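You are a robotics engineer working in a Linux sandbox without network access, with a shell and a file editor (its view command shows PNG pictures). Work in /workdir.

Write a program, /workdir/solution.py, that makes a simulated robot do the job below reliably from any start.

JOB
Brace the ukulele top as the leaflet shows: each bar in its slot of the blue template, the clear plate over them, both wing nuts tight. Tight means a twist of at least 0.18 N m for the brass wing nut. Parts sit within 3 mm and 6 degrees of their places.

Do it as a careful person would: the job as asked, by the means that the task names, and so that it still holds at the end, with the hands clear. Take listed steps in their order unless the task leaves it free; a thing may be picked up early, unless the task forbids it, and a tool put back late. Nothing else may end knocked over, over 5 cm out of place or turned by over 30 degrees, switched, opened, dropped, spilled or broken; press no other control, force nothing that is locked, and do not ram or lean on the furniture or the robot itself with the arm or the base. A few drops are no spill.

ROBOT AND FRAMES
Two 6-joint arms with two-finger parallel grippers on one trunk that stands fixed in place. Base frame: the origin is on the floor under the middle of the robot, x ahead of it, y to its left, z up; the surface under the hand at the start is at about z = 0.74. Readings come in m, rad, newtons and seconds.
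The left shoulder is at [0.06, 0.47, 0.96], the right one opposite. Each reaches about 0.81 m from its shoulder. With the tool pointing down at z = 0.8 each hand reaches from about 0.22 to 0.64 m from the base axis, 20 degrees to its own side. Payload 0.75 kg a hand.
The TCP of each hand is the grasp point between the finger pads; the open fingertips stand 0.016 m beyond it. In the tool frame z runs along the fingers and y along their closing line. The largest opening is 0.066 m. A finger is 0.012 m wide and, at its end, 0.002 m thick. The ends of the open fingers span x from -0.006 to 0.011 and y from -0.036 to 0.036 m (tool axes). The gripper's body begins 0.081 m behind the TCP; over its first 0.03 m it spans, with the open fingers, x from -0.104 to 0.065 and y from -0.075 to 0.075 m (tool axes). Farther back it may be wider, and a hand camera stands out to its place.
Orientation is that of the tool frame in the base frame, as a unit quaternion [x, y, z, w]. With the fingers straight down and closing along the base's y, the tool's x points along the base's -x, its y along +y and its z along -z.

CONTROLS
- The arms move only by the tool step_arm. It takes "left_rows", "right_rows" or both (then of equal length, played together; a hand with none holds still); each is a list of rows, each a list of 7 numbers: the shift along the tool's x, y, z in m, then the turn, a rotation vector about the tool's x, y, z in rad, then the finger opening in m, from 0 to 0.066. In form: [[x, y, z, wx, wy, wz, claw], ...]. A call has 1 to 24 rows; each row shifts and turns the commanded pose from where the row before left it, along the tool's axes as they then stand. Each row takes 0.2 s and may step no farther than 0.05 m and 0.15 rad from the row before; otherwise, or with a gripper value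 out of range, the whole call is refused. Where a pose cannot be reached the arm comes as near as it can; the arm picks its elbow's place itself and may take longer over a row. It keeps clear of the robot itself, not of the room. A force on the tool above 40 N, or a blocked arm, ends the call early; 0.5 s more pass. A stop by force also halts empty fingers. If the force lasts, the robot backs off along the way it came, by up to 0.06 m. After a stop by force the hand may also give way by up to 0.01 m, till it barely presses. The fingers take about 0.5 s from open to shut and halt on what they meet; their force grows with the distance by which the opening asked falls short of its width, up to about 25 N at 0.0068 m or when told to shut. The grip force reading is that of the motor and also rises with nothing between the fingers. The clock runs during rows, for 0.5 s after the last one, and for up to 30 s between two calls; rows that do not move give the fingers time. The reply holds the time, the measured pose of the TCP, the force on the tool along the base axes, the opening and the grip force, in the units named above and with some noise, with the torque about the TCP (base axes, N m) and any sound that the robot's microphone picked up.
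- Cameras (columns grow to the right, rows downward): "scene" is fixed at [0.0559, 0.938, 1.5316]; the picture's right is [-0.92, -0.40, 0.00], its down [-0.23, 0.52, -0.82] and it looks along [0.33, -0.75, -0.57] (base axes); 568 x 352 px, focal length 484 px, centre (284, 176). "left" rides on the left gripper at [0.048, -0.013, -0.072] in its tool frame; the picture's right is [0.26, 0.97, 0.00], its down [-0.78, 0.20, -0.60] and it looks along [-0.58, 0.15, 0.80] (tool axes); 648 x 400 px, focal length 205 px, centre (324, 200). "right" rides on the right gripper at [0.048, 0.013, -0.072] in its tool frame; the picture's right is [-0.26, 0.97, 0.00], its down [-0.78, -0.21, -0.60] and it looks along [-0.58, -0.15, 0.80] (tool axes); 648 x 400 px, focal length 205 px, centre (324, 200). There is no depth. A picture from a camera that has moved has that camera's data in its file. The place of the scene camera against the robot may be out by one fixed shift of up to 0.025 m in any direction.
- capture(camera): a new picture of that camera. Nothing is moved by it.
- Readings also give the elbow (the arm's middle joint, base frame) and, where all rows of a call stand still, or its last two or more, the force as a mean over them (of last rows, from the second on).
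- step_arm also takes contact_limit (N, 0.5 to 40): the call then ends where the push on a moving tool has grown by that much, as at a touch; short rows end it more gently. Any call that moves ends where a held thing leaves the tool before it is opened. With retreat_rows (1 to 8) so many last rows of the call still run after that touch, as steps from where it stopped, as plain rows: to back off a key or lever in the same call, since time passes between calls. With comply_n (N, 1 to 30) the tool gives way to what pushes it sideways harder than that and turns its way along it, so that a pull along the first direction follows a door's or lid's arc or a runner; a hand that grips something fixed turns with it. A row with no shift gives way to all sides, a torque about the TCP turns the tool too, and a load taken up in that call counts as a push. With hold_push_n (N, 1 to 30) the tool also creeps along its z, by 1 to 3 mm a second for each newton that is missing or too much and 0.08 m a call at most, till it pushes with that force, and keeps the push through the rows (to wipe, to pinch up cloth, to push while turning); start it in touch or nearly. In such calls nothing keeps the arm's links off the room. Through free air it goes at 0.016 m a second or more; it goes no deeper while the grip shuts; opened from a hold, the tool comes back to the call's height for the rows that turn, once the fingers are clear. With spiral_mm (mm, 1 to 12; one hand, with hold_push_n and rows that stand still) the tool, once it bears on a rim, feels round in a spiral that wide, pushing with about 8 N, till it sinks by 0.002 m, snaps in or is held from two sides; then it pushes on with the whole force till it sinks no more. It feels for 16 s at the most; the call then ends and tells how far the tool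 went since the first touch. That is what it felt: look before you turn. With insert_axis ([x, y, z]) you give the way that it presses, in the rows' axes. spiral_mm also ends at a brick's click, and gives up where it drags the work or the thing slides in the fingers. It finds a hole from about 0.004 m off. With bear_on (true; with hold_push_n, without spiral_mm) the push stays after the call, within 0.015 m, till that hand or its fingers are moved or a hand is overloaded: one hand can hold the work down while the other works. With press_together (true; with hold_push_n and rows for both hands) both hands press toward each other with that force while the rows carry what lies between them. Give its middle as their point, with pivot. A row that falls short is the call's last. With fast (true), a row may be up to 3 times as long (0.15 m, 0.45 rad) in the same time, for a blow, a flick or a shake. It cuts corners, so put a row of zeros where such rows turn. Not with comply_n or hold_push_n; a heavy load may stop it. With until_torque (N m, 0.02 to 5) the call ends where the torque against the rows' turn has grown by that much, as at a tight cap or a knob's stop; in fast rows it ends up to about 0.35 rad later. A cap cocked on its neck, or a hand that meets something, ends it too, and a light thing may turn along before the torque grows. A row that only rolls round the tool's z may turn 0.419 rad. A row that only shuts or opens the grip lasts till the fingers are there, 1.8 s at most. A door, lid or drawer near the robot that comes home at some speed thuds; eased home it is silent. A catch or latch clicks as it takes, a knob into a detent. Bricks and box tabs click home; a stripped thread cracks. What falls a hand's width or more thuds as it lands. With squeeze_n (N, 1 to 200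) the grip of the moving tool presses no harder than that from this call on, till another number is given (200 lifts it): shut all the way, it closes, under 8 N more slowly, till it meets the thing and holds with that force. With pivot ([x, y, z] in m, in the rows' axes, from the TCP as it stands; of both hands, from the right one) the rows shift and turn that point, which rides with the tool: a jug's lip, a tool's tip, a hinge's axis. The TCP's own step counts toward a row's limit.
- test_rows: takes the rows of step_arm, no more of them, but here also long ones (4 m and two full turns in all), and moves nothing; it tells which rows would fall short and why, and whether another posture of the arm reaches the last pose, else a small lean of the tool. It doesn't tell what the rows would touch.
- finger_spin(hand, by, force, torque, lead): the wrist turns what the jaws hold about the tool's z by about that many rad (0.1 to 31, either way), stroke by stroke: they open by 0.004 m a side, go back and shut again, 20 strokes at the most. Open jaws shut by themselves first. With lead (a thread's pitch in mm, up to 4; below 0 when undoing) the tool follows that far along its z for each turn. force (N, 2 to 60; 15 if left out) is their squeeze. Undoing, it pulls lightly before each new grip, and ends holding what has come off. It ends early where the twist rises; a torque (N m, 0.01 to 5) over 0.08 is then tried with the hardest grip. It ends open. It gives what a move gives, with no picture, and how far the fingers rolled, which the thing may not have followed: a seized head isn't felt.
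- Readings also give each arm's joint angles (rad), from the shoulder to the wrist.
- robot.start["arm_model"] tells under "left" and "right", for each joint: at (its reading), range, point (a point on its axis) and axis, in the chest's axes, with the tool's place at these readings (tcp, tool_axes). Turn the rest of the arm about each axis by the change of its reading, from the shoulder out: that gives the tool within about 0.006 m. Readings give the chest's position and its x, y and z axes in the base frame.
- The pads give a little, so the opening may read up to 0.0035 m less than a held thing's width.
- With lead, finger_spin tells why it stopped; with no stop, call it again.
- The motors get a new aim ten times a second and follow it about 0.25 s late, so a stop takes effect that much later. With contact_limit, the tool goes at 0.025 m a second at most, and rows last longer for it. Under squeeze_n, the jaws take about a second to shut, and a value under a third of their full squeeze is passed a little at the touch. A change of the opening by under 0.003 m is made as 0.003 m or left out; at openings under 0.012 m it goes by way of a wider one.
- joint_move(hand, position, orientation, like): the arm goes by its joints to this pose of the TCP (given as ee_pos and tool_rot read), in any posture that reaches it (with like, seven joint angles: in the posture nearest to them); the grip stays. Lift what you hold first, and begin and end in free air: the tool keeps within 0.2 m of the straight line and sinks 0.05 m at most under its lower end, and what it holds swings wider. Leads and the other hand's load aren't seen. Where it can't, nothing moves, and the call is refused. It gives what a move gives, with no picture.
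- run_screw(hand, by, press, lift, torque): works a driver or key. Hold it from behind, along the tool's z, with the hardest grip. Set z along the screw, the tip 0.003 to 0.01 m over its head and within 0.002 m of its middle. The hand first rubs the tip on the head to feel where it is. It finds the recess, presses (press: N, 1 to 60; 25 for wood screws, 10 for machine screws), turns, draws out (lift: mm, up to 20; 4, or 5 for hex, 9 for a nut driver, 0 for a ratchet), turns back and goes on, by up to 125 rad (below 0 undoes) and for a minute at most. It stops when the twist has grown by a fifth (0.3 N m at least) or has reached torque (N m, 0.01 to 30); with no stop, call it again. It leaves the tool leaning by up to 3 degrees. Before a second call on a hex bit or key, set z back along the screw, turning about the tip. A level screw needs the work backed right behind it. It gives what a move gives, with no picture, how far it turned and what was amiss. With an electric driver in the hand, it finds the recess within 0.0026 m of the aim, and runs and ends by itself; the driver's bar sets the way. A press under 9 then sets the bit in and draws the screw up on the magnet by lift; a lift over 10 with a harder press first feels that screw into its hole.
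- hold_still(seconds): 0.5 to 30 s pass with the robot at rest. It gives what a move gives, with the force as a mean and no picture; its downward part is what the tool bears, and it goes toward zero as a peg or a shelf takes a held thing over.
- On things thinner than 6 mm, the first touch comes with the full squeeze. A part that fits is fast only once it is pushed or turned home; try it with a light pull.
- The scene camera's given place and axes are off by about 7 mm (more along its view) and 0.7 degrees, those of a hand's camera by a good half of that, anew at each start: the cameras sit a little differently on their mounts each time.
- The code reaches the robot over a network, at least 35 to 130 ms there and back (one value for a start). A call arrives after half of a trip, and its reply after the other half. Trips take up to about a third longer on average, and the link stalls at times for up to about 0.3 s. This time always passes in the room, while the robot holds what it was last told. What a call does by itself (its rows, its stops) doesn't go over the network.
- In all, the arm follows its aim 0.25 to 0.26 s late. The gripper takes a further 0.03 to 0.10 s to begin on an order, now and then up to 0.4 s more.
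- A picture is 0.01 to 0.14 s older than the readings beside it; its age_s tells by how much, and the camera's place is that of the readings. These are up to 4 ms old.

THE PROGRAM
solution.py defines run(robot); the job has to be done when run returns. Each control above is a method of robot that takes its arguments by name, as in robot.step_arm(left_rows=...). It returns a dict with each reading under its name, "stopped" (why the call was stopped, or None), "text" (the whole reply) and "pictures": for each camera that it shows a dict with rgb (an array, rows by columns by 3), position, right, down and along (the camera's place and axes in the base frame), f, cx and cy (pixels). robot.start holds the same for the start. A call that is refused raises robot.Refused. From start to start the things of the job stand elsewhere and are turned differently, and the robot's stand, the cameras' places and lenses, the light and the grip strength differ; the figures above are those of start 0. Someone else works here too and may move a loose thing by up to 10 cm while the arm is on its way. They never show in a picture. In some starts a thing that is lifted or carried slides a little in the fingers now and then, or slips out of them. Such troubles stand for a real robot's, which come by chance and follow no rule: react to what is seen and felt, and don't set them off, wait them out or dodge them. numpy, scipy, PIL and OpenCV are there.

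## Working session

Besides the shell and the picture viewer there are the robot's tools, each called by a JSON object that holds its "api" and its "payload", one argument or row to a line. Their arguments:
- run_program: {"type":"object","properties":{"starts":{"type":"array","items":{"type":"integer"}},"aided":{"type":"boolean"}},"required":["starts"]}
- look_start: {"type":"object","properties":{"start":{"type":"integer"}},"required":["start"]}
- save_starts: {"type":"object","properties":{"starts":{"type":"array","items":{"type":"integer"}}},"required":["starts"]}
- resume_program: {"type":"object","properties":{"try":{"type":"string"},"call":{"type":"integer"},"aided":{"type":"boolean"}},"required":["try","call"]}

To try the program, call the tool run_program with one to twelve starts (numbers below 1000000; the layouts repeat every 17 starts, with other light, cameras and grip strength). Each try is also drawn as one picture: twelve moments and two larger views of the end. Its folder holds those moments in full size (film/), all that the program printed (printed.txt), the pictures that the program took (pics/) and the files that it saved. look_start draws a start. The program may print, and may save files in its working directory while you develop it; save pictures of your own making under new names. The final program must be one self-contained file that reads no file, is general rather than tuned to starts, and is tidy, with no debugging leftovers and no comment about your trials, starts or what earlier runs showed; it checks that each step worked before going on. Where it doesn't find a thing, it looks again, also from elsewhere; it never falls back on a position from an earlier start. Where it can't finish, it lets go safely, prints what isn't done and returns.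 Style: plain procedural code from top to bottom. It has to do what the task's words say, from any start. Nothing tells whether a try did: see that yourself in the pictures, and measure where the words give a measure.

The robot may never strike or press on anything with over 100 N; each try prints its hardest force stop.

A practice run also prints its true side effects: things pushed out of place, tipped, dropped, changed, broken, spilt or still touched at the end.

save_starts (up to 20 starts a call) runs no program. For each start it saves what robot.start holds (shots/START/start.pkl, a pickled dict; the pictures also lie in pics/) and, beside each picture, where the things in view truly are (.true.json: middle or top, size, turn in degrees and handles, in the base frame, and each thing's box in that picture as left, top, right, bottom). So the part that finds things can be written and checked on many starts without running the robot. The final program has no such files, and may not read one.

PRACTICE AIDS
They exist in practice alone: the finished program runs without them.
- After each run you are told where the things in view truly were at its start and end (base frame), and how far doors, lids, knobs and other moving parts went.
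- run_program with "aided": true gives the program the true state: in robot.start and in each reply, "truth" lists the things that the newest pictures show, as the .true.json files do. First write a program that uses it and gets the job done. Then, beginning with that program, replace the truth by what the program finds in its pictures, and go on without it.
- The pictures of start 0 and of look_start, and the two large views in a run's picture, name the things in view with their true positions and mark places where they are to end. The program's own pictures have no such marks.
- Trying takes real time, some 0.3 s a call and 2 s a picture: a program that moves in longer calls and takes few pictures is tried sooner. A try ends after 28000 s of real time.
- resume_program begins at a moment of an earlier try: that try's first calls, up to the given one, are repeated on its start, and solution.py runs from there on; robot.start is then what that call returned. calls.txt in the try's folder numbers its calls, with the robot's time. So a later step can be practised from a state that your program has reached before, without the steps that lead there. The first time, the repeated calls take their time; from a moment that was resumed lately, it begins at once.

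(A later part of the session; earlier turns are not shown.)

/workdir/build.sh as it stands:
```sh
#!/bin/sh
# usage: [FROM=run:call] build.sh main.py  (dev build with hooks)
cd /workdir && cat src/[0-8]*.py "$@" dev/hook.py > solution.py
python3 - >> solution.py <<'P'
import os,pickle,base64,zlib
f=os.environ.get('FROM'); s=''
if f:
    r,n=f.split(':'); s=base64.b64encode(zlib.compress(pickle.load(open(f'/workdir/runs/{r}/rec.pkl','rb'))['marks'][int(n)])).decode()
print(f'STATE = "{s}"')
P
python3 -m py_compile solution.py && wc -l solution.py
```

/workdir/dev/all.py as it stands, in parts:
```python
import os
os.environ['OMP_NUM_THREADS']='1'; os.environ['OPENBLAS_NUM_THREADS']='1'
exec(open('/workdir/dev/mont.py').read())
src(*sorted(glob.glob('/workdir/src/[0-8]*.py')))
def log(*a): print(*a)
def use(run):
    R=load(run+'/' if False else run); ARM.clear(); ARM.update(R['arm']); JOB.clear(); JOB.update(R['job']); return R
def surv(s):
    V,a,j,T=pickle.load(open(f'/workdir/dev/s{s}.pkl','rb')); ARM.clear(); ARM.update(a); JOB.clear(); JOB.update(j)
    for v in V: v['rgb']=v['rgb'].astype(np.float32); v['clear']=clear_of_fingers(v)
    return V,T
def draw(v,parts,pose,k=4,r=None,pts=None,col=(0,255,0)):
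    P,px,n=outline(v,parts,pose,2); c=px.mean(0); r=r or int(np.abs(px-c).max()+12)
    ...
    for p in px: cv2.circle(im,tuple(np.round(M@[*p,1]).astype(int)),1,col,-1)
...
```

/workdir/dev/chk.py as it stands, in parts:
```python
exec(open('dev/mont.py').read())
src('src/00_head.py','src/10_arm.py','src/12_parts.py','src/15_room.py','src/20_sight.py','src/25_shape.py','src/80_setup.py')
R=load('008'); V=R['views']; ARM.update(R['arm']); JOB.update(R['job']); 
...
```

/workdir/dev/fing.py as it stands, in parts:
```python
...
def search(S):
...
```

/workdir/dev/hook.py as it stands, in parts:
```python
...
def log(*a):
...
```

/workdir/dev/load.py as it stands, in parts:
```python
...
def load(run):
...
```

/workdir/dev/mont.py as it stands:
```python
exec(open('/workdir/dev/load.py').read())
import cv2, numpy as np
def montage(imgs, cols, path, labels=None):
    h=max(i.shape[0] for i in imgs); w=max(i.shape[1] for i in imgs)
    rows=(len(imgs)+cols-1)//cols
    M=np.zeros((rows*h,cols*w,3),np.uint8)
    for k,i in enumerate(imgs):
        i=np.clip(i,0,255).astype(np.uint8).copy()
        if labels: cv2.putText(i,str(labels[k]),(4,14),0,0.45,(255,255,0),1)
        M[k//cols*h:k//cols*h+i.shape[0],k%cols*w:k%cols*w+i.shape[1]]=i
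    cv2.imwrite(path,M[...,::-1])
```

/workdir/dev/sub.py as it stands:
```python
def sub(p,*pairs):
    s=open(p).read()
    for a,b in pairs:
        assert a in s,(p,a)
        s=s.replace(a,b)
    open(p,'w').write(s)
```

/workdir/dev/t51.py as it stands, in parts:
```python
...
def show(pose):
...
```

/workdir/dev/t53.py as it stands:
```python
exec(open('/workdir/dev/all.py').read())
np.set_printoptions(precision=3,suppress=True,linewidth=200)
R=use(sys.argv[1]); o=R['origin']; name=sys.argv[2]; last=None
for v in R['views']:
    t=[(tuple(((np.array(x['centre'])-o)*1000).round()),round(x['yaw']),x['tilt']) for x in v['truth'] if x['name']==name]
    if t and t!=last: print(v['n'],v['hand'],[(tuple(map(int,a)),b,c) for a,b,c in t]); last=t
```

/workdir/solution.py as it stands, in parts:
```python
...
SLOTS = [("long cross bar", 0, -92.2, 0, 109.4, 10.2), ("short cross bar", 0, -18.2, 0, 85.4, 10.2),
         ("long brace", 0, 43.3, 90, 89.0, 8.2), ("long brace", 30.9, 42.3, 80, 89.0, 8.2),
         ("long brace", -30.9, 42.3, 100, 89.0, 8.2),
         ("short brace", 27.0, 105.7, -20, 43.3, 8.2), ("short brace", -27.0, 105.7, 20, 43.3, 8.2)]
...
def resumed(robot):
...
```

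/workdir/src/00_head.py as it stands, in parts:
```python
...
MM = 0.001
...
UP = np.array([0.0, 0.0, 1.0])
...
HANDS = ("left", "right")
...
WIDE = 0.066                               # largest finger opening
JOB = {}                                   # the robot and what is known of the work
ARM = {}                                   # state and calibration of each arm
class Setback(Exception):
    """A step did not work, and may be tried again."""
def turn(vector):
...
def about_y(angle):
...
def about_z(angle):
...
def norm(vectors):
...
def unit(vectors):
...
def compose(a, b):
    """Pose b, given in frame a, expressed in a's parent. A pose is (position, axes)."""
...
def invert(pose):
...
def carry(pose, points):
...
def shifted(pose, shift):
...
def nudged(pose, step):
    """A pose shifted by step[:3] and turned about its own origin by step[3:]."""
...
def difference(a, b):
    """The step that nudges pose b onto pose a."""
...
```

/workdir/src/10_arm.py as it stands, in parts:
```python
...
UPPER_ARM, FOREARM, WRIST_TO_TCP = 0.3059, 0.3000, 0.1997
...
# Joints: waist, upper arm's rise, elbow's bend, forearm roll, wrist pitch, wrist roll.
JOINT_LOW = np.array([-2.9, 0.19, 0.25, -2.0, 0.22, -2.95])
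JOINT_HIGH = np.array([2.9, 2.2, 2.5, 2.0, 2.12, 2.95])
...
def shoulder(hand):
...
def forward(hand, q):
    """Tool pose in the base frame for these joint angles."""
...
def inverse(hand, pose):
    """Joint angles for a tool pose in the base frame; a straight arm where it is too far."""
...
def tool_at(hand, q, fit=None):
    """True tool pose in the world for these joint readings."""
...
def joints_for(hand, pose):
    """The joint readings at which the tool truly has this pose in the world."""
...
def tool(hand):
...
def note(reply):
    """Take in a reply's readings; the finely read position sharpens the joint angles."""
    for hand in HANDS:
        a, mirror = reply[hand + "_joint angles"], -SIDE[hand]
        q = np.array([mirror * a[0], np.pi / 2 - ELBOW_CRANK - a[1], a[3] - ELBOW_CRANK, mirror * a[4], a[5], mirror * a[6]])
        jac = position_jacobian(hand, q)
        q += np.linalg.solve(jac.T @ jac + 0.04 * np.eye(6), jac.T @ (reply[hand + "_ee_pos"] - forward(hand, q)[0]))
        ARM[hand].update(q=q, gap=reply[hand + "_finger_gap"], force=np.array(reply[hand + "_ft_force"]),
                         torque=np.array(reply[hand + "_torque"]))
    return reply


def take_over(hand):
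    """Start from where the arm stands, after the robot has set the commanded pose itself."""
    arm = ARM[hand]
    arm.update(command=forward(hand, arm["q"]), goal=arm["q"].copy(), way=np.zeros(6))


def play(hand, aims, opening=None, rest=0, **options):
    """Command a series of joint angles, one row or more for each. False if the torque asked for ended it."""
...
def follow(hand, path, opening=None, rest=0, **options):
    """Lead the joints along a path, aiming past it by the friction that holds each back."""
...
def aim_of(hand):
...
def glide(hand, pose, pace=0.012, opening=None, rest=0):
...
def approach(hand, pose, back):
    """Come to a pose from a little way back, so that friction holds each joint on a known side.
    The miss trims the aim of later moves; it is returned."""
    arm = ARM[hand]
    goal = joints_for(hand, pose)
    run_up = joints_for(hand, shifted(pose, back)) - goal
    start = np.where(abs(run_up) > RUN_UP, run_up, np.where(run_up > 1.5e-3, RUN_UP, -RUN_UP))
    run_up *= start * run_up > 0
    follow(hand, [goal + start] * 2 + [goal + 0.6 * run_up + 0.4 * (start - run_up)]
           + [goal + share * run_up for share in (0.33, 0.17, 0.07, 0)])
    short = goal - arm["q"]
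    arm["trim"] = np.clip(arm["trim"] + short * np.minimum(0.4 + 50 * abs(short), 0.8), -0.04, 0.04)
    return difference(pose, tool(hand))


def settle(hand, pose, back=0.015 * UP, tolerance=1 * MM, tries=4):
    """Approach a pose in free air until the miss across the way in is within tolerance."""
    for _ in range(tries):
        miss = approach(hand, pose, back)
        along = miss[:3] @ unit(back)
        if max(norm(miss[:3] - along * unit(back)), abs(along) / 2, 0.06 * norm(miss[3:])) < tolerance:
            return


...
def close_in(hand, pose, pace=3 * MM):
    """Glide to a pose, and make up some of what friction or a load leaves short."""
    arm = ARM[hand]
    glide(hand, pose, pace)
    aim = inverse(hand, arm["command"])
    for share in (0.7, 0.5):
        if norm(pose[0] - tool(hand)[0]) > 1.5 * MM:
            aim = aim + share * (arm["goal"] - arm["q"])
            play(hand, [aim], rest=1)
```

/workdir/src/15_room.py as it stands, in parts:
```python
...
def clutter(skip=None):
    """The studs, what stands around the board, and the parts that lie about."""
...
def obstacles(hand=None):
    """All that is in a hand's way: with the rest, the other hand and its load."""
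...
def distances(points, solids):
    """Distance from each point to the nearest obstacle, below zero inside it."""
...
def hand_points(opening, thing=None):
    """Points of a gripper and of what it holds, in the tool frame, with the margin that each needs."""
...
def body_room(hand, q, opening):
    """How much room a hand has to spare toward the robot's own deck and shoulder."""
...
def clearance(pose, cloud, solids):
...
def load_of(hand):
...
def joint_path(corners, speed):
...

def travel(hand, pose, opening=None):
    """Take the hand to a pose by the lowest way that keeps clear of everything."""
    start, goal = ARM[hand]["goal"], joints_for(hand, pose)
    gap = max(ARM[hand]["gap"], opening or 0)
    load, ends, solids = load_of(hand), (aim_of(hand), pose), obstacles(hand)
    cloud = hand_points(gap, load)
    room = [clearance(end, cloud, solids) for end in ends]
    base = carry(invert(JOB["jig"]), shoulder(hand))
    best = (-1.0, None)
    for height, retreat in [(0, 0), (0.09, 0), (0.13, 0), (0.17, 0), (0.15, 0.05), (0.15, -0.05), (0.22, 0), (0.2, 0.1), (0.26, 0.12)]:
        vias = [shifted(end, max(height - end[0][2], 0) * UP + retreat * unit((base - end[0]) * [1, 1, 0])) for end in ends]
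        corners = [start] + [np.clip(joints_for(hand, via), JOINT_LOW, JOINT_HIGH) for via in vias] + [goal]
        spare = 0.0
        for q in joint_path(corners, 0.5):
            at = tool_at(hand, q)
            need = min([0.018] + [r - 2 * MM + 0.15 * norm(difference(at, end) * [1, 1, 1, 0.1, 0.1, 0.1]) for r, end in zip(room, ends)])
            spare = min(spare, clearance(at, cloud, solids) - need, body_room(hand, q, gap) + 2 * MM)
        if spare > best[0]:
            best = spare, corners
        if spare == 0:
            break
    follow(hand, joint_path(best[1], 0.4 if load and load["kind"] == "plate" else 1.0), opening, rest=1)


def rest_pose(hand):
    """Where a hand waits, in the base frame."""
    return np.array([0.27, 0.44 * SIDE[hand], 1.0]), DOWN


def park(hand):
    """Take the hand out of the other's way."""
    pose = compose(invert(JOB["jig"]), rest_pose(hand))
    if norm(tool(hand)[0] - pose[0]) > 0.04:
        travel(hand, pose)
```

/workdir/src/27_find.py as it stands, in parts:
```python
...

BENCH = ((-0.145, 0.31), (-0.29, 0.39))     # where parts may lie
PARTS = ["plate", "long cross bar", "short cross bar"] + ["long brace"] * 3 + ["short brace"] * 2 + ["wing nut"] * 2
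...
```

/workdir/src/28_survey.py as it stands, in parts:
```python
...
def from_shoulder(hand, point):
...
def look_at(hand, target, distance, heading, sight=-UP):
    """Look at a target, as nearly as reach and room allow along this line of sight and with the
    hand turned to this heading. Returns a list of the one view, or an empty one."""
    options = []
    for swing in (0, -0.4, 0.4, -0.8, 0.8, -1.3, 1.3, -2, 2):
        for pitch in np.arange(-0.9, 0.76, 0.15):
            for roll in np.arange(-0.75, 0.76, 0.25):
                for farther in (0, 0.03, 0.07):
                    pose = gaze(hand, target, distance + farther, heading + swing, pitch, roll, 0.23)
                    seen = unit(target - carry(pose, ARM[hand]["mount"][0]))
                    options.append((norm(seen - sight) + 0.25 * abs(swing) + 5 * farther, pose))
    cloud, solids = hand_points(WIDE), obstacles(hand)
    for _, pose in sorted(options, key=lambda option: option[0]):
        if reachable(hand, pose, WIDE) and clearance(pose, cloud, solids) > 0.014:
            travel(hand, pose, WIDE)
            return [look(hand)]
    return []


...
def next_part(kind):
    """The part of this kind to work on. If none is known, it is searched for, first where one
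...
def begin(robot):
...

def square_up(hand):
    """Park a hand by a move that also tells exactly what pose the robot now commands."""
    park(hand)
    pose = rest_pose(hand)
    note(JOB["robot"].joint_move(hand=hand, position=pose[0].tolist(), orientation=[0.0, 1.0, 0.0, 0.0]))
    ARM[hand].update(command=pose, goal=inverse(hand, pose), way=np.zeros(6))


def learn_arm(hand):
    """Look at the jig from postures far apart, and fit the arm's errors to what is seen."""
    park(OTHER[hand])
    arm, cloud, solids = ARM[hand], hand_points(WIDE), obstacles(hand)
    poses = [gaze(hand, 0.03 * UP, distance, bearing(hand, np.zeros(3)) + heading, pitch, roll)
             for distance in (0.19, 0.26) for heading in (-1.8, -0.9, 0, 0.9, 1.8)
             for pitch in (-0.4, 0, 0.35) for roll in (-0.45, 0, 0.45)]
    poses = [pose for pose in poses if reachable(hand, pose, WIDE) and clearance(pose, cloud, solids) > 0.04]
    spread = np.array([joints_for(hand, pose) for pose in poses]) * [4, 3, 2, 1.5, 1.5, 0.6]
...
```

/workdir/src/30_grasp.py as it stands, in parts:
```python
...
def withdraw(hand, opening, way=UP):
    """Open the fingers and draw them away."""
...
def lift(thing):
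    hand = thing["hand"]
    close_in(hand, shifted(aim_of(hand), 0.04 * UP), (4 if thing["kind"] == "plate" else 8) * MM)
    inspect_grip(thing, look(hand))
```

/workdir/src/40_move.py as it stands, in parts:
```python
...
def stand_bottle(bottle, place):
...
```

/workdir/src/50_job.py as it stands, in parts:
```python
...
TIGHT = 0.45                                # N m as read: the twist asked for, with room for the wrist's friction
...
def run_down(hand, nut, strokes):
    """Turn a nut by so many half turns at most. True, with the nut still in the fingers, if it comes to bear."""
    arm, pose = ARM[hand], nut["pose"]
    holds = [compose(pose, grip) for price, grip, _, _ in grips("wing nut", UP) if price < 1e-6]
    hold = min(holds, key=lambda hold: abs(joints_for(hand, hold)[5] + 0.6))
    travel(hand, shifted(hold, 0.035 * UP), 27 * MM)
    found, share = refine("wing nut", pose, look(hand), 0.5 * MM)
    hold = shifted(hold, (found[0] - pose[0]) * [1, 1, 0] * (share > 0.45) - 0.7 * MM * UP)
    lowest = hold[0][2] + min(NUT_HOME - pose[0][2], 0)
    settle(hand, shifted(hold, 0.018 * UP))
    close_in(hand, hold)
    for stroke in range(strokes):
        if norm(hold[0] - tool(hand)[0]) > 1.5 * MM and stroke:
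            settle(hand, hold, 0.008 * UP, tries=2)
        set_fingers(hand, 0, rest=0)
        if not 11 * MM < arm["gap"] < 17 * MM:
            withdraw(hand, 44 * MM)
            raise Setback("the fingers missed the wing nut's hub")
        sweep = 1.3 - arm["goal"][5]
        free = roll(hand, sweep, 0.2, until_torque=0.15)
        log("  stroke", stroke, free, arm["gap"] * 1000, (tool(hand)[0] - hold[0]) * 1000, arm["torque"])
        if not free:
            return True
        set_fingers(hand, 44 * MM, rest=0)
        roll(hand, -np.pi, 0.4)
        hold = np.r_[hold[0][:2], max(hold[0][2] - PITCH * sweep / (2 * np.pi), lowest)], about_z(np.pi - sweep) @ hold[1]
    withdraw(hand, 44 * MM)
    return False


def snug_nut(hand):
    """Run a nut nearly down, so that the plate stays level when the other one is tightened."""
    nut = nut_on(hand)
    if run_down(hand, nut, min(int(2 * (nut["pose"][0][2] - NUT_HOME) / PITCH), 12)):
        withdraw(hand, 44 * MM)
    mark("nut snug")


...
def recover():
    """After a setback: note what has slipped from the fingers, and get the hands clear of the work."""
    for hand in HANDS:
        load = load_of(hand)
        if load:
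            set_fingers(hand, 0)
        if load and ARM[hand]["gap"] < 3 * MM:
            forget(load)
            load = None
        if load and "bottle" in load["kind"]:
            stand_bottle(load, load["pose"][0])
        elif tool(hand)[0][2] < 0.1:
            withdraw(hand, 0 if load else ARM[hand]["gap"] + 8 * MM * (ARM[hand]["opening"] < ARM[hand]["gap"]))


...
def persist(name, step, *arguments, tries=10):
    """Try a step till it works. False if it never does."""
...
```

```bash
cd /workdir && cat > dev/t55.py <<'EOF'
exec(open('/workdir/dev/all.py').read())
np.set_printoptions(precision=2,suppress=True,linewidth=200)
R=use('020_start55'); o=R['origin']
n,a,j,_,_=pickle.loads(R['marks'][124]); ARM.update(a); JOB.update(j)
hand='left'
name,k,d=R['calls'][125]
pose=ARM[hand]['command']; cloud=hand_points(WIDE); solids=obstacles()
for i,row in enumerate(k['left_rows']):
    pose=(pose[0]+pose[1]@row[:3],pose[1]@turn(row[3:6]))
    w=compose(invert(JOB['jig']),pose)
    P=carry(w,cloud[0]); dd=distances(P,solids)-cloud[1]
    q=inverse(hand,pose); el=shoulder(hand)+ (about_z(q[0])@about_y(-q[1]))[:,0]*UPPER_ARM - o
    print(i+1,(w[0]*1000).round(),w[1][:,2],q,round(dd.min()*1000),(P[dd.argmin()]*1000).round(), 'max x',(P[P[:,0].argmax()]*1000).round())
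EOF
python3 dev/t55.py; python3 - <<'EOF'
import json
for s in (4,):
    import glob
    for f in sorted(glob.glob(f'/workdir/shots/{s}/pics/*scene*.true.json')):
        for t in json.load(open(f)):
            print(t if 'foam' in t.get('name','') or 'size' not in t else '',end='')
EOF
```

```text
1 [-185.  516.  268.] [ 0.02  0.04 -1.  ] [-0.29  1.92  2.05  0.05  1.42 -0.29] 43 [-158.  450.  357.] max x [-82. 489. 360.]
2 [-161.  509.  276.] [ 0.01  0.05 -1.  ] [-0.3   1.82  1.96  0.05  1.44 -0.28] 43 [-135.  441.  365.] max x [-57. 478. 367.]
3 [-139.  502.  284.] [ 0.01  0.05 -1.  ] [-0.31  1.75  1.88  0.05  1.44 -0.26] 43 [-115.  433.  373.] max x [-37. 525. 378.]
4 [-118.  494.  290.] [ 0.02  0.05 -1.  ] [-0.32  1.68  1.79  0.05  1.45 -0.25] 43 [-95. 425. 379.] max x [-15. 515. 384.]
5 [-97. 485. 295.] [ 0.02  0.05 -1.  ] [-0.33  1.61  1.71  0.05  1.46 -0.24] 43 [-75. 416. 383.] max x [  7. 504. 389.]
6 [-75. 476. 297.] [ 0.02  0.05 -1.  ] [-0.33  1.53  1.63  0.06  1.47 -0.23] 43 [-55. 406. 386.] max x [ 28. 493. 392.]
7 [-54. 467. 299.] [ 0.02  0.05 -1.  ] [-0.34  1.46  1.55  0.06  1.48 -0.22] 43 [-36. 397. 387.] max x [ 49. 482. 393.]
8 [-34. 458. 299.] [ 0.03  0.05 -1.  ] [-0.35  1.39  1.47  0.06  1.48 -0.21] 43 [-17. 387. 387.] max x [ 70. 470. 393.]
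9 [-13. 448. 297.] [ 0.03  0.05 -1.  ] [-0.36  1.32  1.38  0.06  1.49 -0.2 ] 33 [ 90. 459. 391.] max x [ 90. 459. 391.]
10 [  6. 438. 293.] [ 0.03  0.05 -1.  ] [-0.37  1.25  1.3   0.06  1.5  -0.18] 13 [110. 446. 388.] max x [110. 446. 388.]
11 [ 25. 428. 288.] [ 0.03  0.05 -1.  ] [-0.38  1.17  1.22  0.06  1.51 -0.17] -1 [129. 434. 384.] max x [129. 434. 384.]
12 [ 44. 418. 282.] [ 0.04  0.05 -1.  ] [-0.39  1.1   1.14  0.06  1.51 -0.16] 9 [133. 424. 377.] max x [147. 422. 377.]
13 [ 61. 407. 274.] [ 0.04  0.05 -1.  ] [-0.4   1.03  1.06  0.06  1.52 -0.15] 16 [121. 418. 368.] max x [165. 409. 370.]
14 [ 78. 397. 265.] [ 0.04  0.05 -1.  ] [-0.41  0.96  0.97  0.06  1.53 -0.14] 10 [113. 450. 351.] max x [181. 397. 361.]
15 [ 93. 387. 255.] [ 0.05  0.05 -1.  ] [-0.41  0.88  0.89  0.06  1.54 -0.13] -5 [130. 438. 340.] max x [196. 384. 351.]
16 [107. 376. 243.] [ 0.05  0.05 -1.  ] [-0.42  0.81  0.81  0.06  1.55 -0.12] 2 [131. 431. 328.] max x [211. 372. 339.]
17 [120. 366. 230.] [ 0.05  0.05 -1.  ] [-0.43  0.74  0.73  0.07  1.55 -0.1 ] 9 [132. 424. 315.] max x [223. 360. 326.]
18 [132. 356. 216.] [ 0.05  0.05 -1.  ] [-0.44  0.67  0.65  0.07  1.56 -0.09] 14 [118. 422. 300.] max x [235. 348. 313.]
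19 [143. 347. 201.] [ 0.06  0.05 -1.  ] [-0.45  0.6   0.56  0.07  1.57 -0.08] 20 [130. 413. 285.] max x [245. 336. 298.]
20 [152. 338. 186.] [ 0.06  0.05 -1.  ] [-0.46  0.52  0.48  0.07  1.58 -0.07] 29 [140. 404. 269.] max x [254. 325. 282.]
21 [160. 329. 169.] [ 0.06  0.05 -1.  ] [-0.47  0.45  0.4   0.07  1.58 -0.06] 38 [149. 395. 253.] max x [261. 314. 266.]
22 [166. 320. 152.] [ 0.06  0.05 -1.  ] [-0.48  0.38  0.32  0.07  1.59 -0.05] 37 [181. 351. 138.] max x [267. 303. 249.]
23 [171. 312. 134.] [ 0.07  0.05 -1.  ] [-0.49  0.31  0.24  0.07  1.6  -0.04] 19 [179. 346. 120.] max x [272. 293. 231.]
24 [188. 305. 119.] [ 0.14  0.01 -0.99] [-0.49  0.29  0.25  0.07  1.49 -0.04] 3 [195. 338. 104.] max x [281. 289. 223.]Traceback (most recent call last):
  File "<stdin>", line 6, in <module>
AttributeError: 'str' object has no attribute 'get'
```

```bash
cd /workdir && cat > dev/t56.py <<'EOF'
exec(open('/workdir/dev/all.py').read())
np.set_printoptions(precision=2,suppress=True,linewidth=200)
import re
for run,n in [a.split(':') for a in sys.argv[1:]]:
    R=use(run); o=R['origin']; n=int(n)
    name,k,d=R['calls'][n-1]; hand='left' if 'left_rows' in k else 'right'
    prev=[c[2] for c in R['calls'][:n-1] if hand+'_tool_rot' in c[2]][-1]
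    pose=(np.array(prev[hand+'_ee_pos']),Rotation.from_quat(prev[hand+'_tool_rot']).as_matrix())
    bad=int(re.search(r'row (\d+)',d['text'].split('out of reach')[1]).group(1))
    print(run,n,hand,len(k[hand+'_rows']),'bad',bad,'start q',inverse(hand,pose))
    for i,row in enumerate(k[hand+'_rows']):
        pose=(pose[0]+pose[1]@row[:3],pose[1]@turn(row[3:6])); q=inverse(hand,pose)
        if abs(i+1-bad)<=1 or i==len(k[hand+'_rows'])-1:
            P=carry(pose,hand_points(row[6])[0])
            print('  ',i+1,(pose[0]*1000).round(),pose[1][:,2],pose[1][:,0],q,'room',round(body_room(hand,q,row[6])*1000),'op',round(row[6]*1000),'minx',(P[P[:,0].argmin()]*1000).round())
EOF
python3 dev/t56.py 020_start54:106 020_start57:366 020_start57:373 020_start57:512 020_start65:748; F='calib|candidate|stops so far: [0-9]*, the hardest at [0-9]* N$'; grep -v -E "$F" runs/020_start57/log.txt | awk -F'[][ ]' '($2>=360 && $2<=376) || ($2>=503 && $2<=514)' | cut -c1-170;  grep -v -E "$F" runs/020_start65/log.txt | awk -F'[][ ]' '($2>=738 && $2<=750)' | cut -c1-170
```

```text
020_start54 106 left 17 bad 15 start q [-0.15  1.31  2.28  0.01  0.9  -0.01]
   14 [215. 447. 800.] [-0.42  0.29 -0.86] [-0.42 -0.9  -0.1 ] [-0.33  1.17  2.28  0.17  0.98 -1.63] room 8 op 25 minx [184. 416. 898.]
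   15 [213. 448. 799.] [-0.42  0.31 -0.85] [-0.34 -0.93 -0.17] [-0.34  1.16  2.28  0.18  0.98 -1.75] room 6 op 25 minx [183. 408. 894.]
   16 [212. 448. 798.] [-0.42  0.33 -0.84] [-0.26 -0.94 -0.24] [-0.36  1.15  2.28  0.19  0.99 -1.88] room 5 op 25 minx [183. 401. 890.]
   17 [212. 448. 798.] [-0.42  0.33 -0.84] [-0.26 -0.94 -0.24] [-0.36  1.15  2.28  0.19  0.99 -1.88] room 5 op 25 minx [183. 401. 890.]
020_start57 366 left 16 bad 4 start q [-1.08  1.5   2.4   0.37  0.42 -0.92]
   3 [215. 250. 832.] [ 0.22 -0.1  -0.97] [-0.76  0.61 -0.24] [-1.06  1.43  2.34  0.31  0.48 -0.65] room 8 op 25 minx [ 121.  268. 1046.]
   4 [217. 250. 830.] [ 0.2  -0.08 -0.98] [-0.7   0.69 -0.2 ] [-1.05  1.4   2.31  0.28  0.51 -0.52] room 8 op 25 minx [ 126.  267. 1045.]
   5 [218. 249. 827.] [ 0.18 -0.06 -0.98] [-0.63  0.76 -0.16] [-1.04  1.38  2.29  0.25  0.53 -0.39] room 7 op 25 minx [ 132.  265. 1045.]
   16 [221. 238. 800.] [-0.1   0.12 -0.99] [0.29 0.95 0.09] [-0.96  1.12  2.05 -0.01  0.8   0.91] room 8 op 25 minx [161. 221. 886.]
020_start57 373 left 22 bad 20 start q [-1.08  1.49  2.39  0.33  0.43 -0.88]
   19 [224. 243. 828.] [-0.14  0.   -0.99] [-0.27 -0.96  0.03] [-0.87  1.24  2.08 -0.14  0.83 -2.06] room 21 op 25 minx [167. 231. 918.]
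   20 [222. 246. 811.] [-0.14  0.01 -0.99] [-0.28 -0.96  0.03] [-0.87  1.2   2.11 -0.15  0.77 -2.05] room 14 op 25 minx [164. 234. 902.]
   21 [222. 247. 797.] [-0.14  0.01 -0.99] [-0.27 -0.96  0.03] [-0.87  1.16  2.12 -0.15  0.72 -2.04] room 9 op 25 minx [164. 235. 887.]
   22 [222. 247. 797.] [-0.14  0.01 -0.99] [-0.27 -0.96  0.03] [-0.87  1.16  2.12 -0.15  0.72 -2.04] room 9 op 25 minx [164. 235. 887.]
020_start57 512 right 2 bad 1 start q [0.65 0.35 1.01 1.45 0.75 2.74]
   1 [478.  17. 775.] [ 0.    0.86 -0.52] [ 1.   -0.02 -0.02] [0.65 0.35 1.01 1.45 0.75 2.74] room 50 op 14 minx [ 373. -111.  823.]
   2 [478.  17. 775.] [ 0.    0.86 -0.52] [ 1.   -0.02 -0.02] [0.65 0.35 1.01 1.45 0.75 2.74] room 50 op 14 minx [ 373. -111.  823.]
020_start65 748 left 2 bad 1 start q [-0.57  0.88  1.53 -0.04  0.95 -1.52]
   1 [419. 233. 817.] [-0.03 -0.01 -1.  ] [-0.57 -0.82  0.03] [-0.57  0.88  1.53 -0.04  0.95 -1.52] room 177 op 44 minx [352. 246. 900.]
   2 [419. 233. 817.] [-0.03 -0.01 -1.  ] [-0.57 -0.82  0.03] [-0.57  0.88  1.53 -0.04  0.95 -1.52] room 177 op 44 minx [352. 246. 900.]
[361 854s] seated? 5 0.872 [0.59 0.7  0.5 ] (26,105,36 y-20 T0) (26.4,105.4,36.4 y-19.8 p0.0 r0.0)
[361 854s] MARK bar seated
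[361 854s] STEP slot 6
[365 860s] study short brace (-92.0,213.7,13.1 y72.3 p0.2 r-0.6) 0.689 (-92,214,13 y-108 T0)
[365 860s] plan short brace 1.297 left (-5.3,-1.7,13.5 y-0.9 p6.9 r-172.9) 24.532 8.5
[366 864s] SETBACK slot 6 the left arm stopped: out of reach
[372 875s] study short brace (-92.0,213.7,13.2 y72.4 p0.2 r-0.9) 0.702 (-92,214,13 y-108 T0)
[372 875s] plan short brace 1.418 left (3.4,-1.6,13.4 y180.0 p0.0 r173.0) 24.532 8.5
[373 882s] SETBACK slot 6 the left arm stopped: out of reach
[503 1128s]   slid? 0.803 [ -0.75   0.2    1.75  -7.9  310.5   15.13]
[503 1128s] grip wing nut 0.803 [ -0.75   0.2    1.75  -7.9  310.5   15.13] (-12.6,-261.6,46.5 y0.2 p-17.2 r82.6) (-13,-261,48 y179 T85)
[503 1128s] held wing nut inf
[503 1128s] spot wing nut 2.451 (156.8,-0.0,18.2 y-179.4 p-1.8 r34.0)
[506 1142s] grip wing nut 0.882 [  0.24   0.15  -0.6  -11.09 -11.48   4.23] (154.2,1.5,40.2 y-178.8 p-1.0 r34.9) (155,1,40 y1 T36)
[512 1151s] SETBACK left nut on the right arm stopped: out of reach
[739 1516s] STOPPED step_arm stopped in row 3 (left hand): the torque grew by the amount asked; the commanded pose is now the measured one
[739 1516s] TEXT step_arm stopped in row 3 (left hand): the torque grew by the amount asked; the commanded pose is now the measured one
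[739 1516s]   stroke 13 False 13.0 [-0.86 -0.72  0.44] [ 0.03 -0.11 -0.13]
[739 1516s] MARK nut bears
[740 1518s]   twist 0.24 -1.702 13.0
[741 1519s]   twist 0.42 -1.639 13.1
[742 1520s]   twist 0.43 -1.618 13.1
[743 1521s]   twist 0.4 -1.597 13.1
[744 1521s]   twist 0.42 -1.578 13.1
[745 1522s]   twist 0.43 -1.564 13.1
[746 1523s]   twist 0.42 -1.539 13.1
[747 1524s]   twist 0.46 -1.517 13.1
[748 1526s] TEXT step_arm left hand out of reach, approached as far as the arm can: row 1 (row 1: the arm can't take that pose from this posture; short by 0.0 m and 0.052
[748 1526s] SETBACK left tight the left arm stopped: out of reach
```

```bash
cd /workdir && cat > dev/t57.py <<'EOF'
import re,sys,glob
for f in sorted(glob.glob(f'/workdir/runs/{sys.argv[1]}*/log.txt')):
    L=open(f).read().split('\n')
    for i,l in enumerate(L):
        if '  above' in l:
            seg=L[i:i+14]; nxt=[x for x in L[i:] if 'MARK bar seated' in x or 'SETBACK' in x]
            ok='MARK' in nxt[0]
            if ok and len(sys.argv)<3: continue
            g=[x for x in L[:i] if '] grip ' in x][-1]; a=[x for x in L[:i] if '] aim ' in x][-1]
            print(f.split('/')[-2],'OK' if ok else 'FAIL')
            for x in [g,a]+[x for x in seg if re.search('above|shut|pushed|seated\?',x)][:4]: print('    ',x[:190])
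EOF
python3 dev/t57.py 020 2>/dev/null | grep -v "^$" | head -90; grep -n "^SLOTS" -A8 src/20_sight.py
```

```text
020_start52 FAIL
     [165 396s] grip short cross bar 0.948 [ 0.04  0.17 -0.27 -8.68 -2.28 -0.6 ] (0.3,-2.8,58.4 y0.3 p0.2 r0.6) (1,-2,59 y-180 T1)
     [165 396s] aim (-0.3,-0.2,0.4 y0.1 p-0.1 r0.2) (0,0,37 y-90 T0)
     [168 401s]   above [-2.39  1.24  8.05] (1.3,0.1,15.3 y180.0 p-6.4 r179.9)
     [171 408s]   shut 7.8 [ 0.77  1.15 -0.22]
     [172 409s]   pushed 7.8 [ 4.94  1.14 -0.35]
     [180 424s] seated? 1 0.585 [0.48 0.64 0.61] (-3,-17,41 y180 T0) (0.1,-18.6,36.4 y0.1 p0.0 r0.0)
020_start55 FAIL
     [340 786s] grip long brace 0.923 [-0.09 -0.02 -0.55 -3.81  1.25 -4.67] (-30.2,48.9,56.3 y89.2 p-0.0 r-0.4) (-30,49,57 y-91 T1)
     [340 786s] aim (0.3,0.0,0.0 y-0.0 p0.2 r-0.6) (0,0,37 y-90 T0)
     [345 795s]   above [-12.08  11.96   4.31] (19.3,-0.2,10.3 y179.1 p21.5 r-179.7)
     [348 801s]   shut 5.8 [-10.03   7.32   4.21]
     [349 802s]   pushed 6.1 [-8.47  5.85  4.34]
020_start55 FAIL
     [480 1074s] grip long brace 0.664 [ -0.07   0.68  -0.29 -68.03   0.48 -40.66] (22.5,45.3,84.0 y-103.6 p0.8 r-5.9) (24,45,85 y-103 T2)
     [480 1074s] aim (0.3,-1.2,-1.4 y-0.2 p0.2 r0.0) (1,-1,37 y-90 T0)
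     [485 1083s]   above [ -5.37 -14.27   6.28] (-6.8,0.3,7.8 y-2.7 p35.6 r-175.0)
     [488 1089s]   shut 6.1 [-4.79 -9.71  6.64]
     [489 1090s]   pushed 6.1 [-3.68 -8.3   6.41]
     [497 1107s] seated? 3 0.185 [0.18 0.23 0.59] (22,48,41 y-101 T0) (32.7,41.2,36.4 y79.8 p0.0 r0.0)
020_start56 FAIL
     [172 401s] grip long brace 0.948 [ 0.21 -0.04  0.57 -0.05  3.46 -3.15] (16.3,44.8,55.1 y-90.3 p0.1 r-0.3) (16,44,56 y-90 T1)
     [172 401s] aim (0.3,1.2,-0.3 y0.1 p0.3 r0.1) (0,0,37 y-90 T0)
     [177 410s]   above [-2.99  1.45  7.02] (-5.4,-0.1,11.8 y-0.2 p6.8 r-179.7)
     [180 416s]   shut 5.9 [-0.95  1.21  4.13]
     [181 418s]   pushed 5.9 [4.27 1.38 4.54]
     [189 433s] seated? 2 0.646 [0.59 0.72 0.58] (1,41,39 y-90 T3) (-0.2,43.5,36.4 y90.2 p0.0 r0.0)
020_start57 FAIL
     [82 223s] grip long cross bar 0.905 [-0.09  0.1   0.28  9.19  3.92 -0.09] (0.7,-76.4,57.3 y-0.0 p0.1 r0.5) (1,-76,59 y180 T0)
     [82 223s] aim (-0.0,0.4,0.2 y0.1 p0.4 r0.2) (0,0,37 y-90 T0)
     [85 228s]   above [-1.96  1.14  5.02] (-5.3,0.4,14.2 y0.1 p6.5 r179.1)
     [88 235s]   shut 14.4 [ 0.59 -1.04  4.63]
     [89 237s]   pushed 14.4 [ 1.22 -2.55  4.31]
     [98 258s] seated? 0 0.45 [0.53 0.37 0.31] (1,-94,39 y179 T56) (0.2,-92.2,36.4 y0.1 p0.0 r0.0)
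020_start60 FAIL
     [215 462s] grip long brace 0.878 [  0.49  -0.98  -0.62 131.54  15.44   9.06] (-16.0,45.7,60.1 y-80.9 p-0.9 r-7.4) (-16,46,62 y99 T7)
     [215 462s] aim (0.9,0.3,0.0 y0.1 p0.3 r-0.0) (0,0,37 y-90 T0)
     [217 465s]   above [-1.53  0.48  6.07] (4.0,-0.4,13.0 y179.7 p-0.6 r179.3)
     [220 472s]   shut 5.9 [-0.17  1.84  1.64]
     [221 474s]   pushed 5.9 [3.98 0.92 1.71]
     [229 487s] seated? 4 0.475 [0.34 0.41 0.52] (-29,47,41 y100 T0) (-31.9,42.5,36.4 y100.3 p0.0 r0.0)
020_start62 FAIL
     [226 557s] grip long brace 0.75 [ 0.11 -0.03 -0.02 -5.82 -1.75 -5.04] (-15.6,42.1,58.1 y90.5 p-0.1 r0.4) (-15,42,59 y-90 T6)
     [226 557s] aim (0.3,0.4,0.3 y0.1 p0.4 r-0.1) (0,0,37 y-90 T0)
     [228 560s]   above [-2.55 -0.55  6.87] (7.8,0.5,12.9 y177.7 p14.8 r-174.5)
     [231 566s]   shut 5.9 [-3.65 -0.35  1.6 ]
     [232 568s]   pushed 5.9 [2.75 0.34 2.54]
     [240 583s] seated? 2 0.658 [0.64 0.75 0.53] (-1,39,41 y-90 T0) (-0.1,43.0,36.4 y90.0 p0.0 r0.0)
020_start64 FAIL
     [200 447s] grip long brace 0.845 [  -0.01    1.14    0.31 -118.33   -9.52  -28.66] (48.0,39.4,57.3 y-98.8 p-0.4 r-7.0) (49,39,58 y80 T1)
     [200 447s] aim (-0.6,-0.4,-0.9 y-0.2 p0.0 r0.4) (0,0,37 y-90 T0)
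     [203 452s]   above [-3.41 -0.42  4.73] (-5.4,-0.3,13.3 y-1.7 p7.3 r-173.1)
     [206 459s]   shut 5.8 [-2.32  0.8   1.9 ]
     [207 460s]   pushed 5.8 [2.42 0.47 2.09]
     [215 476s] seated? 3 0.493 [0.42 0.4  0.45] (33,41,41 y80 T0) (28.6,43.8,36.4 y80.5 p0.0 r0.0)
020_start67 FAIL
     [203 461s] grip long brace 0.756 [-0.05 -0.   -0.07 -0.83 -0.98 -1.45] (16.5,43.0,60.8 y80.3 p-0.2 r-0.5) (17,43,62 y-100 T7)
     [203 461s] aim (0.5,0.2,0.4 y0.2 p0.3 r-0.2) (0,0,37 y-90 T0)
     [206 466s]   above [-2.6  -0.67  4.42] (4.3,0.5,13.4 y179.7 p-0.0 r-173.9)
     [209 472s]   shut 6.0 [-0.6  -1.4   4.02]
     [210 474s]   pushed 6.0 [ 1.21 -1.88  4.14]
     [218 490s] seated? 3 0.32 [0.25 0.3  0.25] (29,43,37 y-100 T56) (30.6,42.3,36.4 y80.3 p0.0 r0.0)
020_start67 FAIL
     [245 554s] grip long brace 0.945 [ 0.35 -0.15 -0.61 -3.48  9.26  5.73] (46.5,38.4,61.5 y-100.1 p-0.6 r0.4) (47,39,62 y80 T1)
     [245 554s] aim (0.6,0.0,0.2 y0.3 p0.6 r0.2) (0,0,37 y-90 T0)
     [250 563s]   above [-0.29  3.22  7.76] (4.2,-0.1,14.1 y-180.0 p-0.3 r179.1)
     [253 569s]   shut 6.0 [-0.7   1.64  6.94]
     [254 571s]   pushed 6.0 [-0.33  1.16  7.02]
     [262 585s] seated? 3 0.125 [0.14 0.12 0.28] (24,45,38 y-101 T90) (30.7,42.3,36.4 y80.2 p0.0 r0.0)
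5:SLOTS = [("long cross bar", 0, -92.2, 0, 109.4, 10.2), ("short cross bar", 0, -18.2, 0, 85.4, 10.2),
6-         ("long brace", 0, 43.3, 90, 89.0, 8.2), ("long brace", 30.9, 42.3, 80, 89.0, 8.2),
7-         ("long brace", -30.9, 42.3, 100, 89.0, 8.2),
8-         ("short brace", 27.0, 105.7, -20, 43.3, 8.2), ("short brace", -27.0, 105.7, 20, 43.3, 8.2)]
9-SOUND_HOLE = (-55.2, 24.8)                  # y and radius in mm
10-# Distance of the template's outline from the middle in mm, every 7.5 degrees from -y round to +y.
11-OUTLINE = [125.4, 125.5, 125.6, 123.5, 116.4, 104.4, 87.9, 72.2, 62.8, 58.3, 57.2, 58.2, 61.5,
12-           67.2, 75.9, 86.9, 99.1, 109.8, 117.8, 122.3, 124.6, 125.2, 124.8, 124.0, 123.6]
13-
```

```bash
cd /workdir && cat > dev/t58.py <<'EOF'
exec(open('/workdir/dev/all.py').read())
np.set_printoptions(precision=2,suppress=True,linewidth=200)
R=use(sys.argv[1]); o=R['origin']; a,b=map(int,sys.argv[2:4])
m=max(k for k in R['marks'] if k<=a); n,A,j,_,_=pickle.loads(R['marks'][m]); ARM.update(A); JOB.update(j)
solids=[s for s in clutter()]
for n in range(a,b+1):
    name,k,d=R['calls'][n-1]
    if name!='step_arm': continue
    hand='left' if 'left_rows' in k else 'right'
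    end=(np.array(d[hand+'_ee_pos']),Rotation.from_quat(d[hand+'_tool_rot']).as_matrix())
    poses=[end]
    for row in k[hand+'_rows'][::-1]:
        ax=poses[-1][1]@turn(-np.array(row[3:6])); poses.append((poses[-1][0]-ax@row[:3],ax))
    worst=[]
    for p in poses:
        w=tool_at(hand,inverse(hand,p)); P=carry(w,hand_points(d[hand+'_finger_gap'])[0]); dd=distances(P,solids); worst.append((round(dd.min()*1000),tuple((P[dd.argmin()]*1000).round().astype(int).tolist())))
    print(n,hand,len(poses)-1,'end',(tool_at(hand,inverse(hand,end))[0]*1000).round(),'end room',worst[0],'least',min(worst))
EOF
python3 dev/t58.py 020_start55 536 548;python3 dev/t53.py 020_start55 "string cleaner bottle"; python3 - <<'EOF'
exec(open('/workdir/dev/all.py').read())
R=use('020_start55')
print([v['n'] for v in R['views'] if 500<v['n']<550 and any(x['name']=='string cleaner bottle' for x in v['truth'])])
EOF
```

```text
537 right 21 end [-117. -348.  264.] end room (50, (-114, -381, 248)) least (11, (-3, 86, 54))
538 left 21 end [ 26. 227. 119.] end room (50, (-6, 228, 102)) least (50, (-154, 527, 246))
540 left 4 end [ -3. 241. 112.] end room (50, (-35, 245, 96)) least (50, (-35, 245, 96))
542 left 7 end [105. 268. 120.] end room (50, (75, 281, 105)) least (50, (-35, 249, 110))
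544 left 16 end [137. 302.  91.] end room (3, (124, 339, 79)) least (3, (124, 339, 79))
546 left 5 end [ 39. 277.  91.] end room (18, (41, 316, 86)) least (-1, (125, 338, 67))
548 left 4 end [ 54. 242. 100.] end room (50, (54, 210, 82)) least (24, (35, 313, 91))
1 left [((115, 340, 42), -90, 0)]
547 left [((85, 361, 11), -123, 89)]
[501, 506, 508, 510, 517, 519, 534, 536, 539, 541, 543, 545, 547, 549]
```

```bash
cd /workdir && python3 - <<'EOF'
exec(open('dev/sub.py').read())
sub('src/10_arm.py',
('JOINT_LOW = np.array([-2.9, 0.19, 0.25, -2.0, 0.22, -2.95])','JOINT_LOW = np.array([-2.9, 0.19, 0.33, -2.0, 0.22, -2.95])'),
('''        ARM[hand].update(q=q, gap=reply[hand + "_finger_gap"], force=np.array(reply[hand + "_ft_force"]),
                         torque=np.array(reply[hand + "_torque"]))''',
'''        ARM[hand].update(q=q, angles=[float(angle) for angle in a], gap=reply[hand + "_finger_gap"],
                         force=np.array(reply[hand + "_ft_force"]), torque=np.array(reply[hand + "_torque"]))'''),
('''    arm.update(command=forward(hand, arm["q"]), goal=arm["q"].copy(), way=np.zeros(6))
''','''    arm.update(command=forward(hand, arm["q"]), goal=arm["q"].copy(), way=np.zeros(6), squared=False)


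def square_up(hand):
    """Name the commanded pose outright, in free air: after a stop it is known only roughly."""
    arm = ARM[hand]
    position, axes = arm["command"]
    note(JOB["robot"].joint_move(hand=hand, position=position.tolist(), like=arm["angles"],
                                 orientation=Rotation.from_matrix(axes).as_quat().tolist()))
    arm["squared"] = True


def pressing(hand):
    return ARM[hand]["force"][2] > 12
'''),
('''    short = goal - arm["q"]
    arm["trim"] =''','''    short = (goal - arm["q"]) * (not pressing(hand))
    arm["trim"] ='''),
('''        if max(norm(miss[:3] - along * unit(back)), abs(along) / 2, 0.06 * norm(miss[3:])) < tolerance:''',
'''        if pressing(hand) or max(norm(miss[:3] - along * unit(back)), abs(along) / 2, 0.06 * norm(miss[3:])) < tolerance:'''),
('''    """Glide to a pose, and make up some of what friction or a load leaves short."""
    arm = ARM[hand]
    glide(hand, pose, pace)
    aim = inverse(hand, arm["command"])
    for share in (0.7, 0.5):
        if norm(pose[0] - tool(hand)[0]) > 1.5 * MM:
            aim = aim + share * (arm["goal"] - arm["q"])
            play(hand, [aim], rest=1)
''','''    """Glide to a pose, and make up some of what friction or a load leaves short.
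    Where the hand meets something on its way down, it eases off instead."""
    arm = ARM[hand]
    if not pressing(hand):
        glide(hand, pose, pace)
    aim = inverse(hand, arm["command"])
    for share in (0.7, 0.5):
        if norm(pose[0] - tool(hand)[0]) > 1.5 * MM and arm["force"][2] < 7:
            aim = aim + share * (arm["goal"] - arm["q"])
            play(hand, [aim], rest=1)
    if pressing(hand):
        log("  easing", arm["force"])
        play(hand, [inverse(hand, shifted(arm["command"], (arm["force"][2] - 5) / 3 * MM * UP))], rest=1)
'''))
sub('src/30_grasp.py',('''    close_in(hand, shifted(aim_of(hand), 0.04 * UP), (4 if thing["kind"] == "plate" else 8) * MM)
''','''    pose = shifted(aim_of(hand), 0.04 * UP)
    glide(hand, pose, (4 if thing["kind"] == "plate" else 8) * MM)
'''),('''    pose = shifted(aim_of(hand), 0.04 * UP)
    glide(hand, pose, ''','''    glide(hand, shifted(aim_of(hand), 0.04 * UP), '''))
s=open('src/28_survey.py').read()
a=s.index('def square_up'); b=s.index('def learn_arm')
s=s[:a]+s[b:]
s=s.replace('''    for hand in HANDS:
        square_up(hand)
    views = []''','''    for hand in HANDS:
        park(hand)
    views = []''').replace('clearance(pose, cloud, solids) > 0.014','clearance(pose, cloud, solids) > 0.02')
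open('src/28_survey.py','w').write(s)
s=open('src/15_room.py').read()
a=s.index('def travel'); b=s.index('def rest_pose')
s=s[:a]+'''def detours(hand, start, end):
    """Lists of poses by way of which a hand may go from start to end: the plain ones first, then some at random."""
    def above(pose, height, shift):
        return shifted(pose, max(height - pose[0][2], 0) * UP + shift)

    for height, retreat in [(0, 0), (0.09, 0), (0.13, 0), (0.17, 0), (0.15, 0.05), (0.15, -0.05), (0.22, 0), (0.2, 0.1), (0.26, 0.12)]:
        yield [above(pose, height, -retreat * unit(from_shoulder(hand, pose[0]) * [1, 1, 0])) for pose in (start, end)]
    chance = JOB["chance"]
    for _ in range(120):
        middle = nudged(start, chance.uniform(0.2, 0.8) * difference(end, start))
        yield [above(pose, chance.uniform(0.1, 0.24), chance.normal(0, spread, 3) * [1, 1, 0])
               for pose, spread in ((start, 0.025), (middle, 0.08), (end, 0.025))]


def travel(hand, pose, opening=None):
    """Take the hand to a pose by the lowest way that keeps clear of everything."""
    gap = max(ARM[hand]["gap"], opening or 0)
    load, ends, solids = load_of(hand), (aim_of(hand), pose), obstacles(hand)
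    cloud = hand_points(gap, load)
    rooms = [clearance(end, cloud, solids) for end in ends]
    best = (-0.018, None)
    for count, vias in enumerate(detours(hand, *ends)):
        corners = [ARM[hand]["goal"]] + [np.clip(joints_for(hand, via), JOINT_LOW, JOINT_HIGH) for via in vias] + [joints_for(hand, pose)]
        spare = 0.0
        for q in joint_path(corners, 0.5):
            at = tool_at(hand, q)
            need = min([0.02] + [room - 2 * MM + 0.15 * norm(difference(at, end) * [1, 1, 1, 0.1, 0.1, 0.1]) for room, end in zip(rooms, ends)])
            spare = min(spare, clearance(at, cloud, solids) - need, body_room(hand, q, gap) + 2 * MM)
            if spare < best[0]:
                break
        if spare > best[0]:
            best = spare, corners
        if best[0] >= -max(0, count - 7) * 0.1 * MM:
            break
    if count > 8:
        log("  detour", count, best[0] * 1000, show(ends[0]), show(ends[1]), np.array(rooms) * 1000)
    if best[1] is None:
        ARM[hand]["barred"].append(corners[-1])
        raise Setback(f"there is no clear way for the {hand} hand")
    follow(hand, joint_path(best[1], 0.4 if load and load["kind"] == "plate" else 1.0), opening, rest=1)


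'''+s[b:]
open('src/15_room.py','w').write(s)
sub('src/15_room.py',('''        travel(hand, pose)

''','''        travel(hand, pose)
    if not ARM[hand]["squared"]:
        square_up(hand)

''')) if False else None
s=open('src/15_room.py').read()
s=s.rstrip('\n')+'''
    if not ARM[hand]["squared"]:
        square_up(hand)


'''
open('src/15_room.py','w').write(s)
sub('src/27_find.py',('BENCH = ((-0.145, 0.31)','BENCH = ((-0.145, 0.36)'))
sub('src/50_job.py',('''        if load and "bottle" in load["kind"]:
            stand_bottle(load, load["pose"][0])
        elif tool(hand)[0][2] < 0.1:
            withdraw(hand, 0 if load else ARM[hand]["gap"] + 8 * MM * (ARM[hand]["opening"] < ARM[hand]["gap"]))
''','''        if tool(hand)[0][2] < 0.12:
            withdraw(hand, 0 if load else ARM[hand]["gap"] + 8 * MM * (ARM[hand]["opening"] < ARM[hand]["gap"]))
        if not ARM[hand]["squared"]:
            (square_up if load else park)(hand)
        if load and "bottle" in load["kind"]:
            stand_bottle(load, load["pose"][0])
'''))
EOF
tail -22 src/15_room.py; sed -n '/^def get_ready/,$p' src/28_survey.py; grep -n "ARM\[hand\] = " src/28_survey.py
```

```text
    if count > 8:
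        log("  detour", count, best[0] * 1000, show(ends[0]), show(ends[1]), np.array(rooms) * 1000)
    if best[1] is None:
        ARM[hand]["barred"].append(corners[-1])
        raise Setback(f"there is no clear way for the {hand} hand")
    follow(hand, joint_path(best[1], 0.4 if load and load["kind"] == "plate" else 1.0), opening, rest=1)


def rest_pose(hand):
    """Where a hand waits, in the base frame."""
    return np.array([0.27, 0.44 * SIDE[hand], 1.0]), DOWN


def park(hand):
    """Take the hand out of the other's way."""
    pose = compose(invert(JOB["jig"]), rest_pose(hand))
    if norm(tool(hand)[0] - pose[0]) > 0.04:
        travel(hand, pose)
    if not ARM[hand]["squared"]:
        square_up(hand)


def get_ready():
    """Find the jig, calibrate both arms on it, and find the parts."""
    if not any(ARM[hand]["sightings"] for hand in HANDS):
        locate_jig()
    for hand in HANDS:
        park(hand)
    views = []
    for hand in ("right", "left"):
        views += learn_arm(hand) + scan(hand, BAR_SIDE + NUT_SIDE, 0.0)
    search_bench(views, 0.55)
123:        ARM[hand] = {"fit": np.zeros(len(PRIOR)), "sightings": [], "tips": [], "barred": [], "opening": WIDE, "trim": DROOP.copy()}
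```

```bash
cd /workdir && python3 - <<'EOF'
exec(open('dev/sub.py').read())
sub('src/50_job.py',('''PITCH), 12)):
        withdraw(hand, 44 * MM)
''','''PITCH), 12)):
        withdraw(hand, 44 * MM)
        square_up(hand)
'''),('''    withdraw(hand, 44 * MM)
    if twist < TIGHT:''','''    withdraw(hand, 44 * MM)
    square_up(hand)
    if twist < TIGHT:'''))
s=open('src/28_survey.py').read().rstrip('\n')+'\n    next_part("plate")\n'
open('src/28_survey.py','w').write(s)
EOF
cat > dev/full.py <<'EOF'


def run(robot):
    if not resumed(robot): begin(robot); skip = 0
    else: skip = 1 + len(JOB["filled"])
    steps = [("ready", get_ready)]
    steps += [(f"slot {number}", seat_bar, number) for number, slot in enumerate(SLOTS)]
    steps += [("bottles", return_bottles), ("check", check_bars), ("plate", lay_plate)]
    steps += [("right nut on", nut_on, "right"), ("left nut on", nut_on, "left"), ("right snug", snug_nut, "right"), ("left tight", tighten_nut, "left"), ("right tight", tighten_nut, "right")]
    if any(t["done"] and t["kind"] == "plate" for t in JOB["things"]): skip = 11
    for step in steps[skip:]:
        log("STEP", step[0])
        if not persist(*step, tries=6):
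            print("FAILED", step[0])
            break
    persist("away", let_go, tries=2)
EOF
./build.sh dev/full.py; python3 -m pyflakes solution.py 2>/dev/null | head
```

```text
2311 solution.py
```

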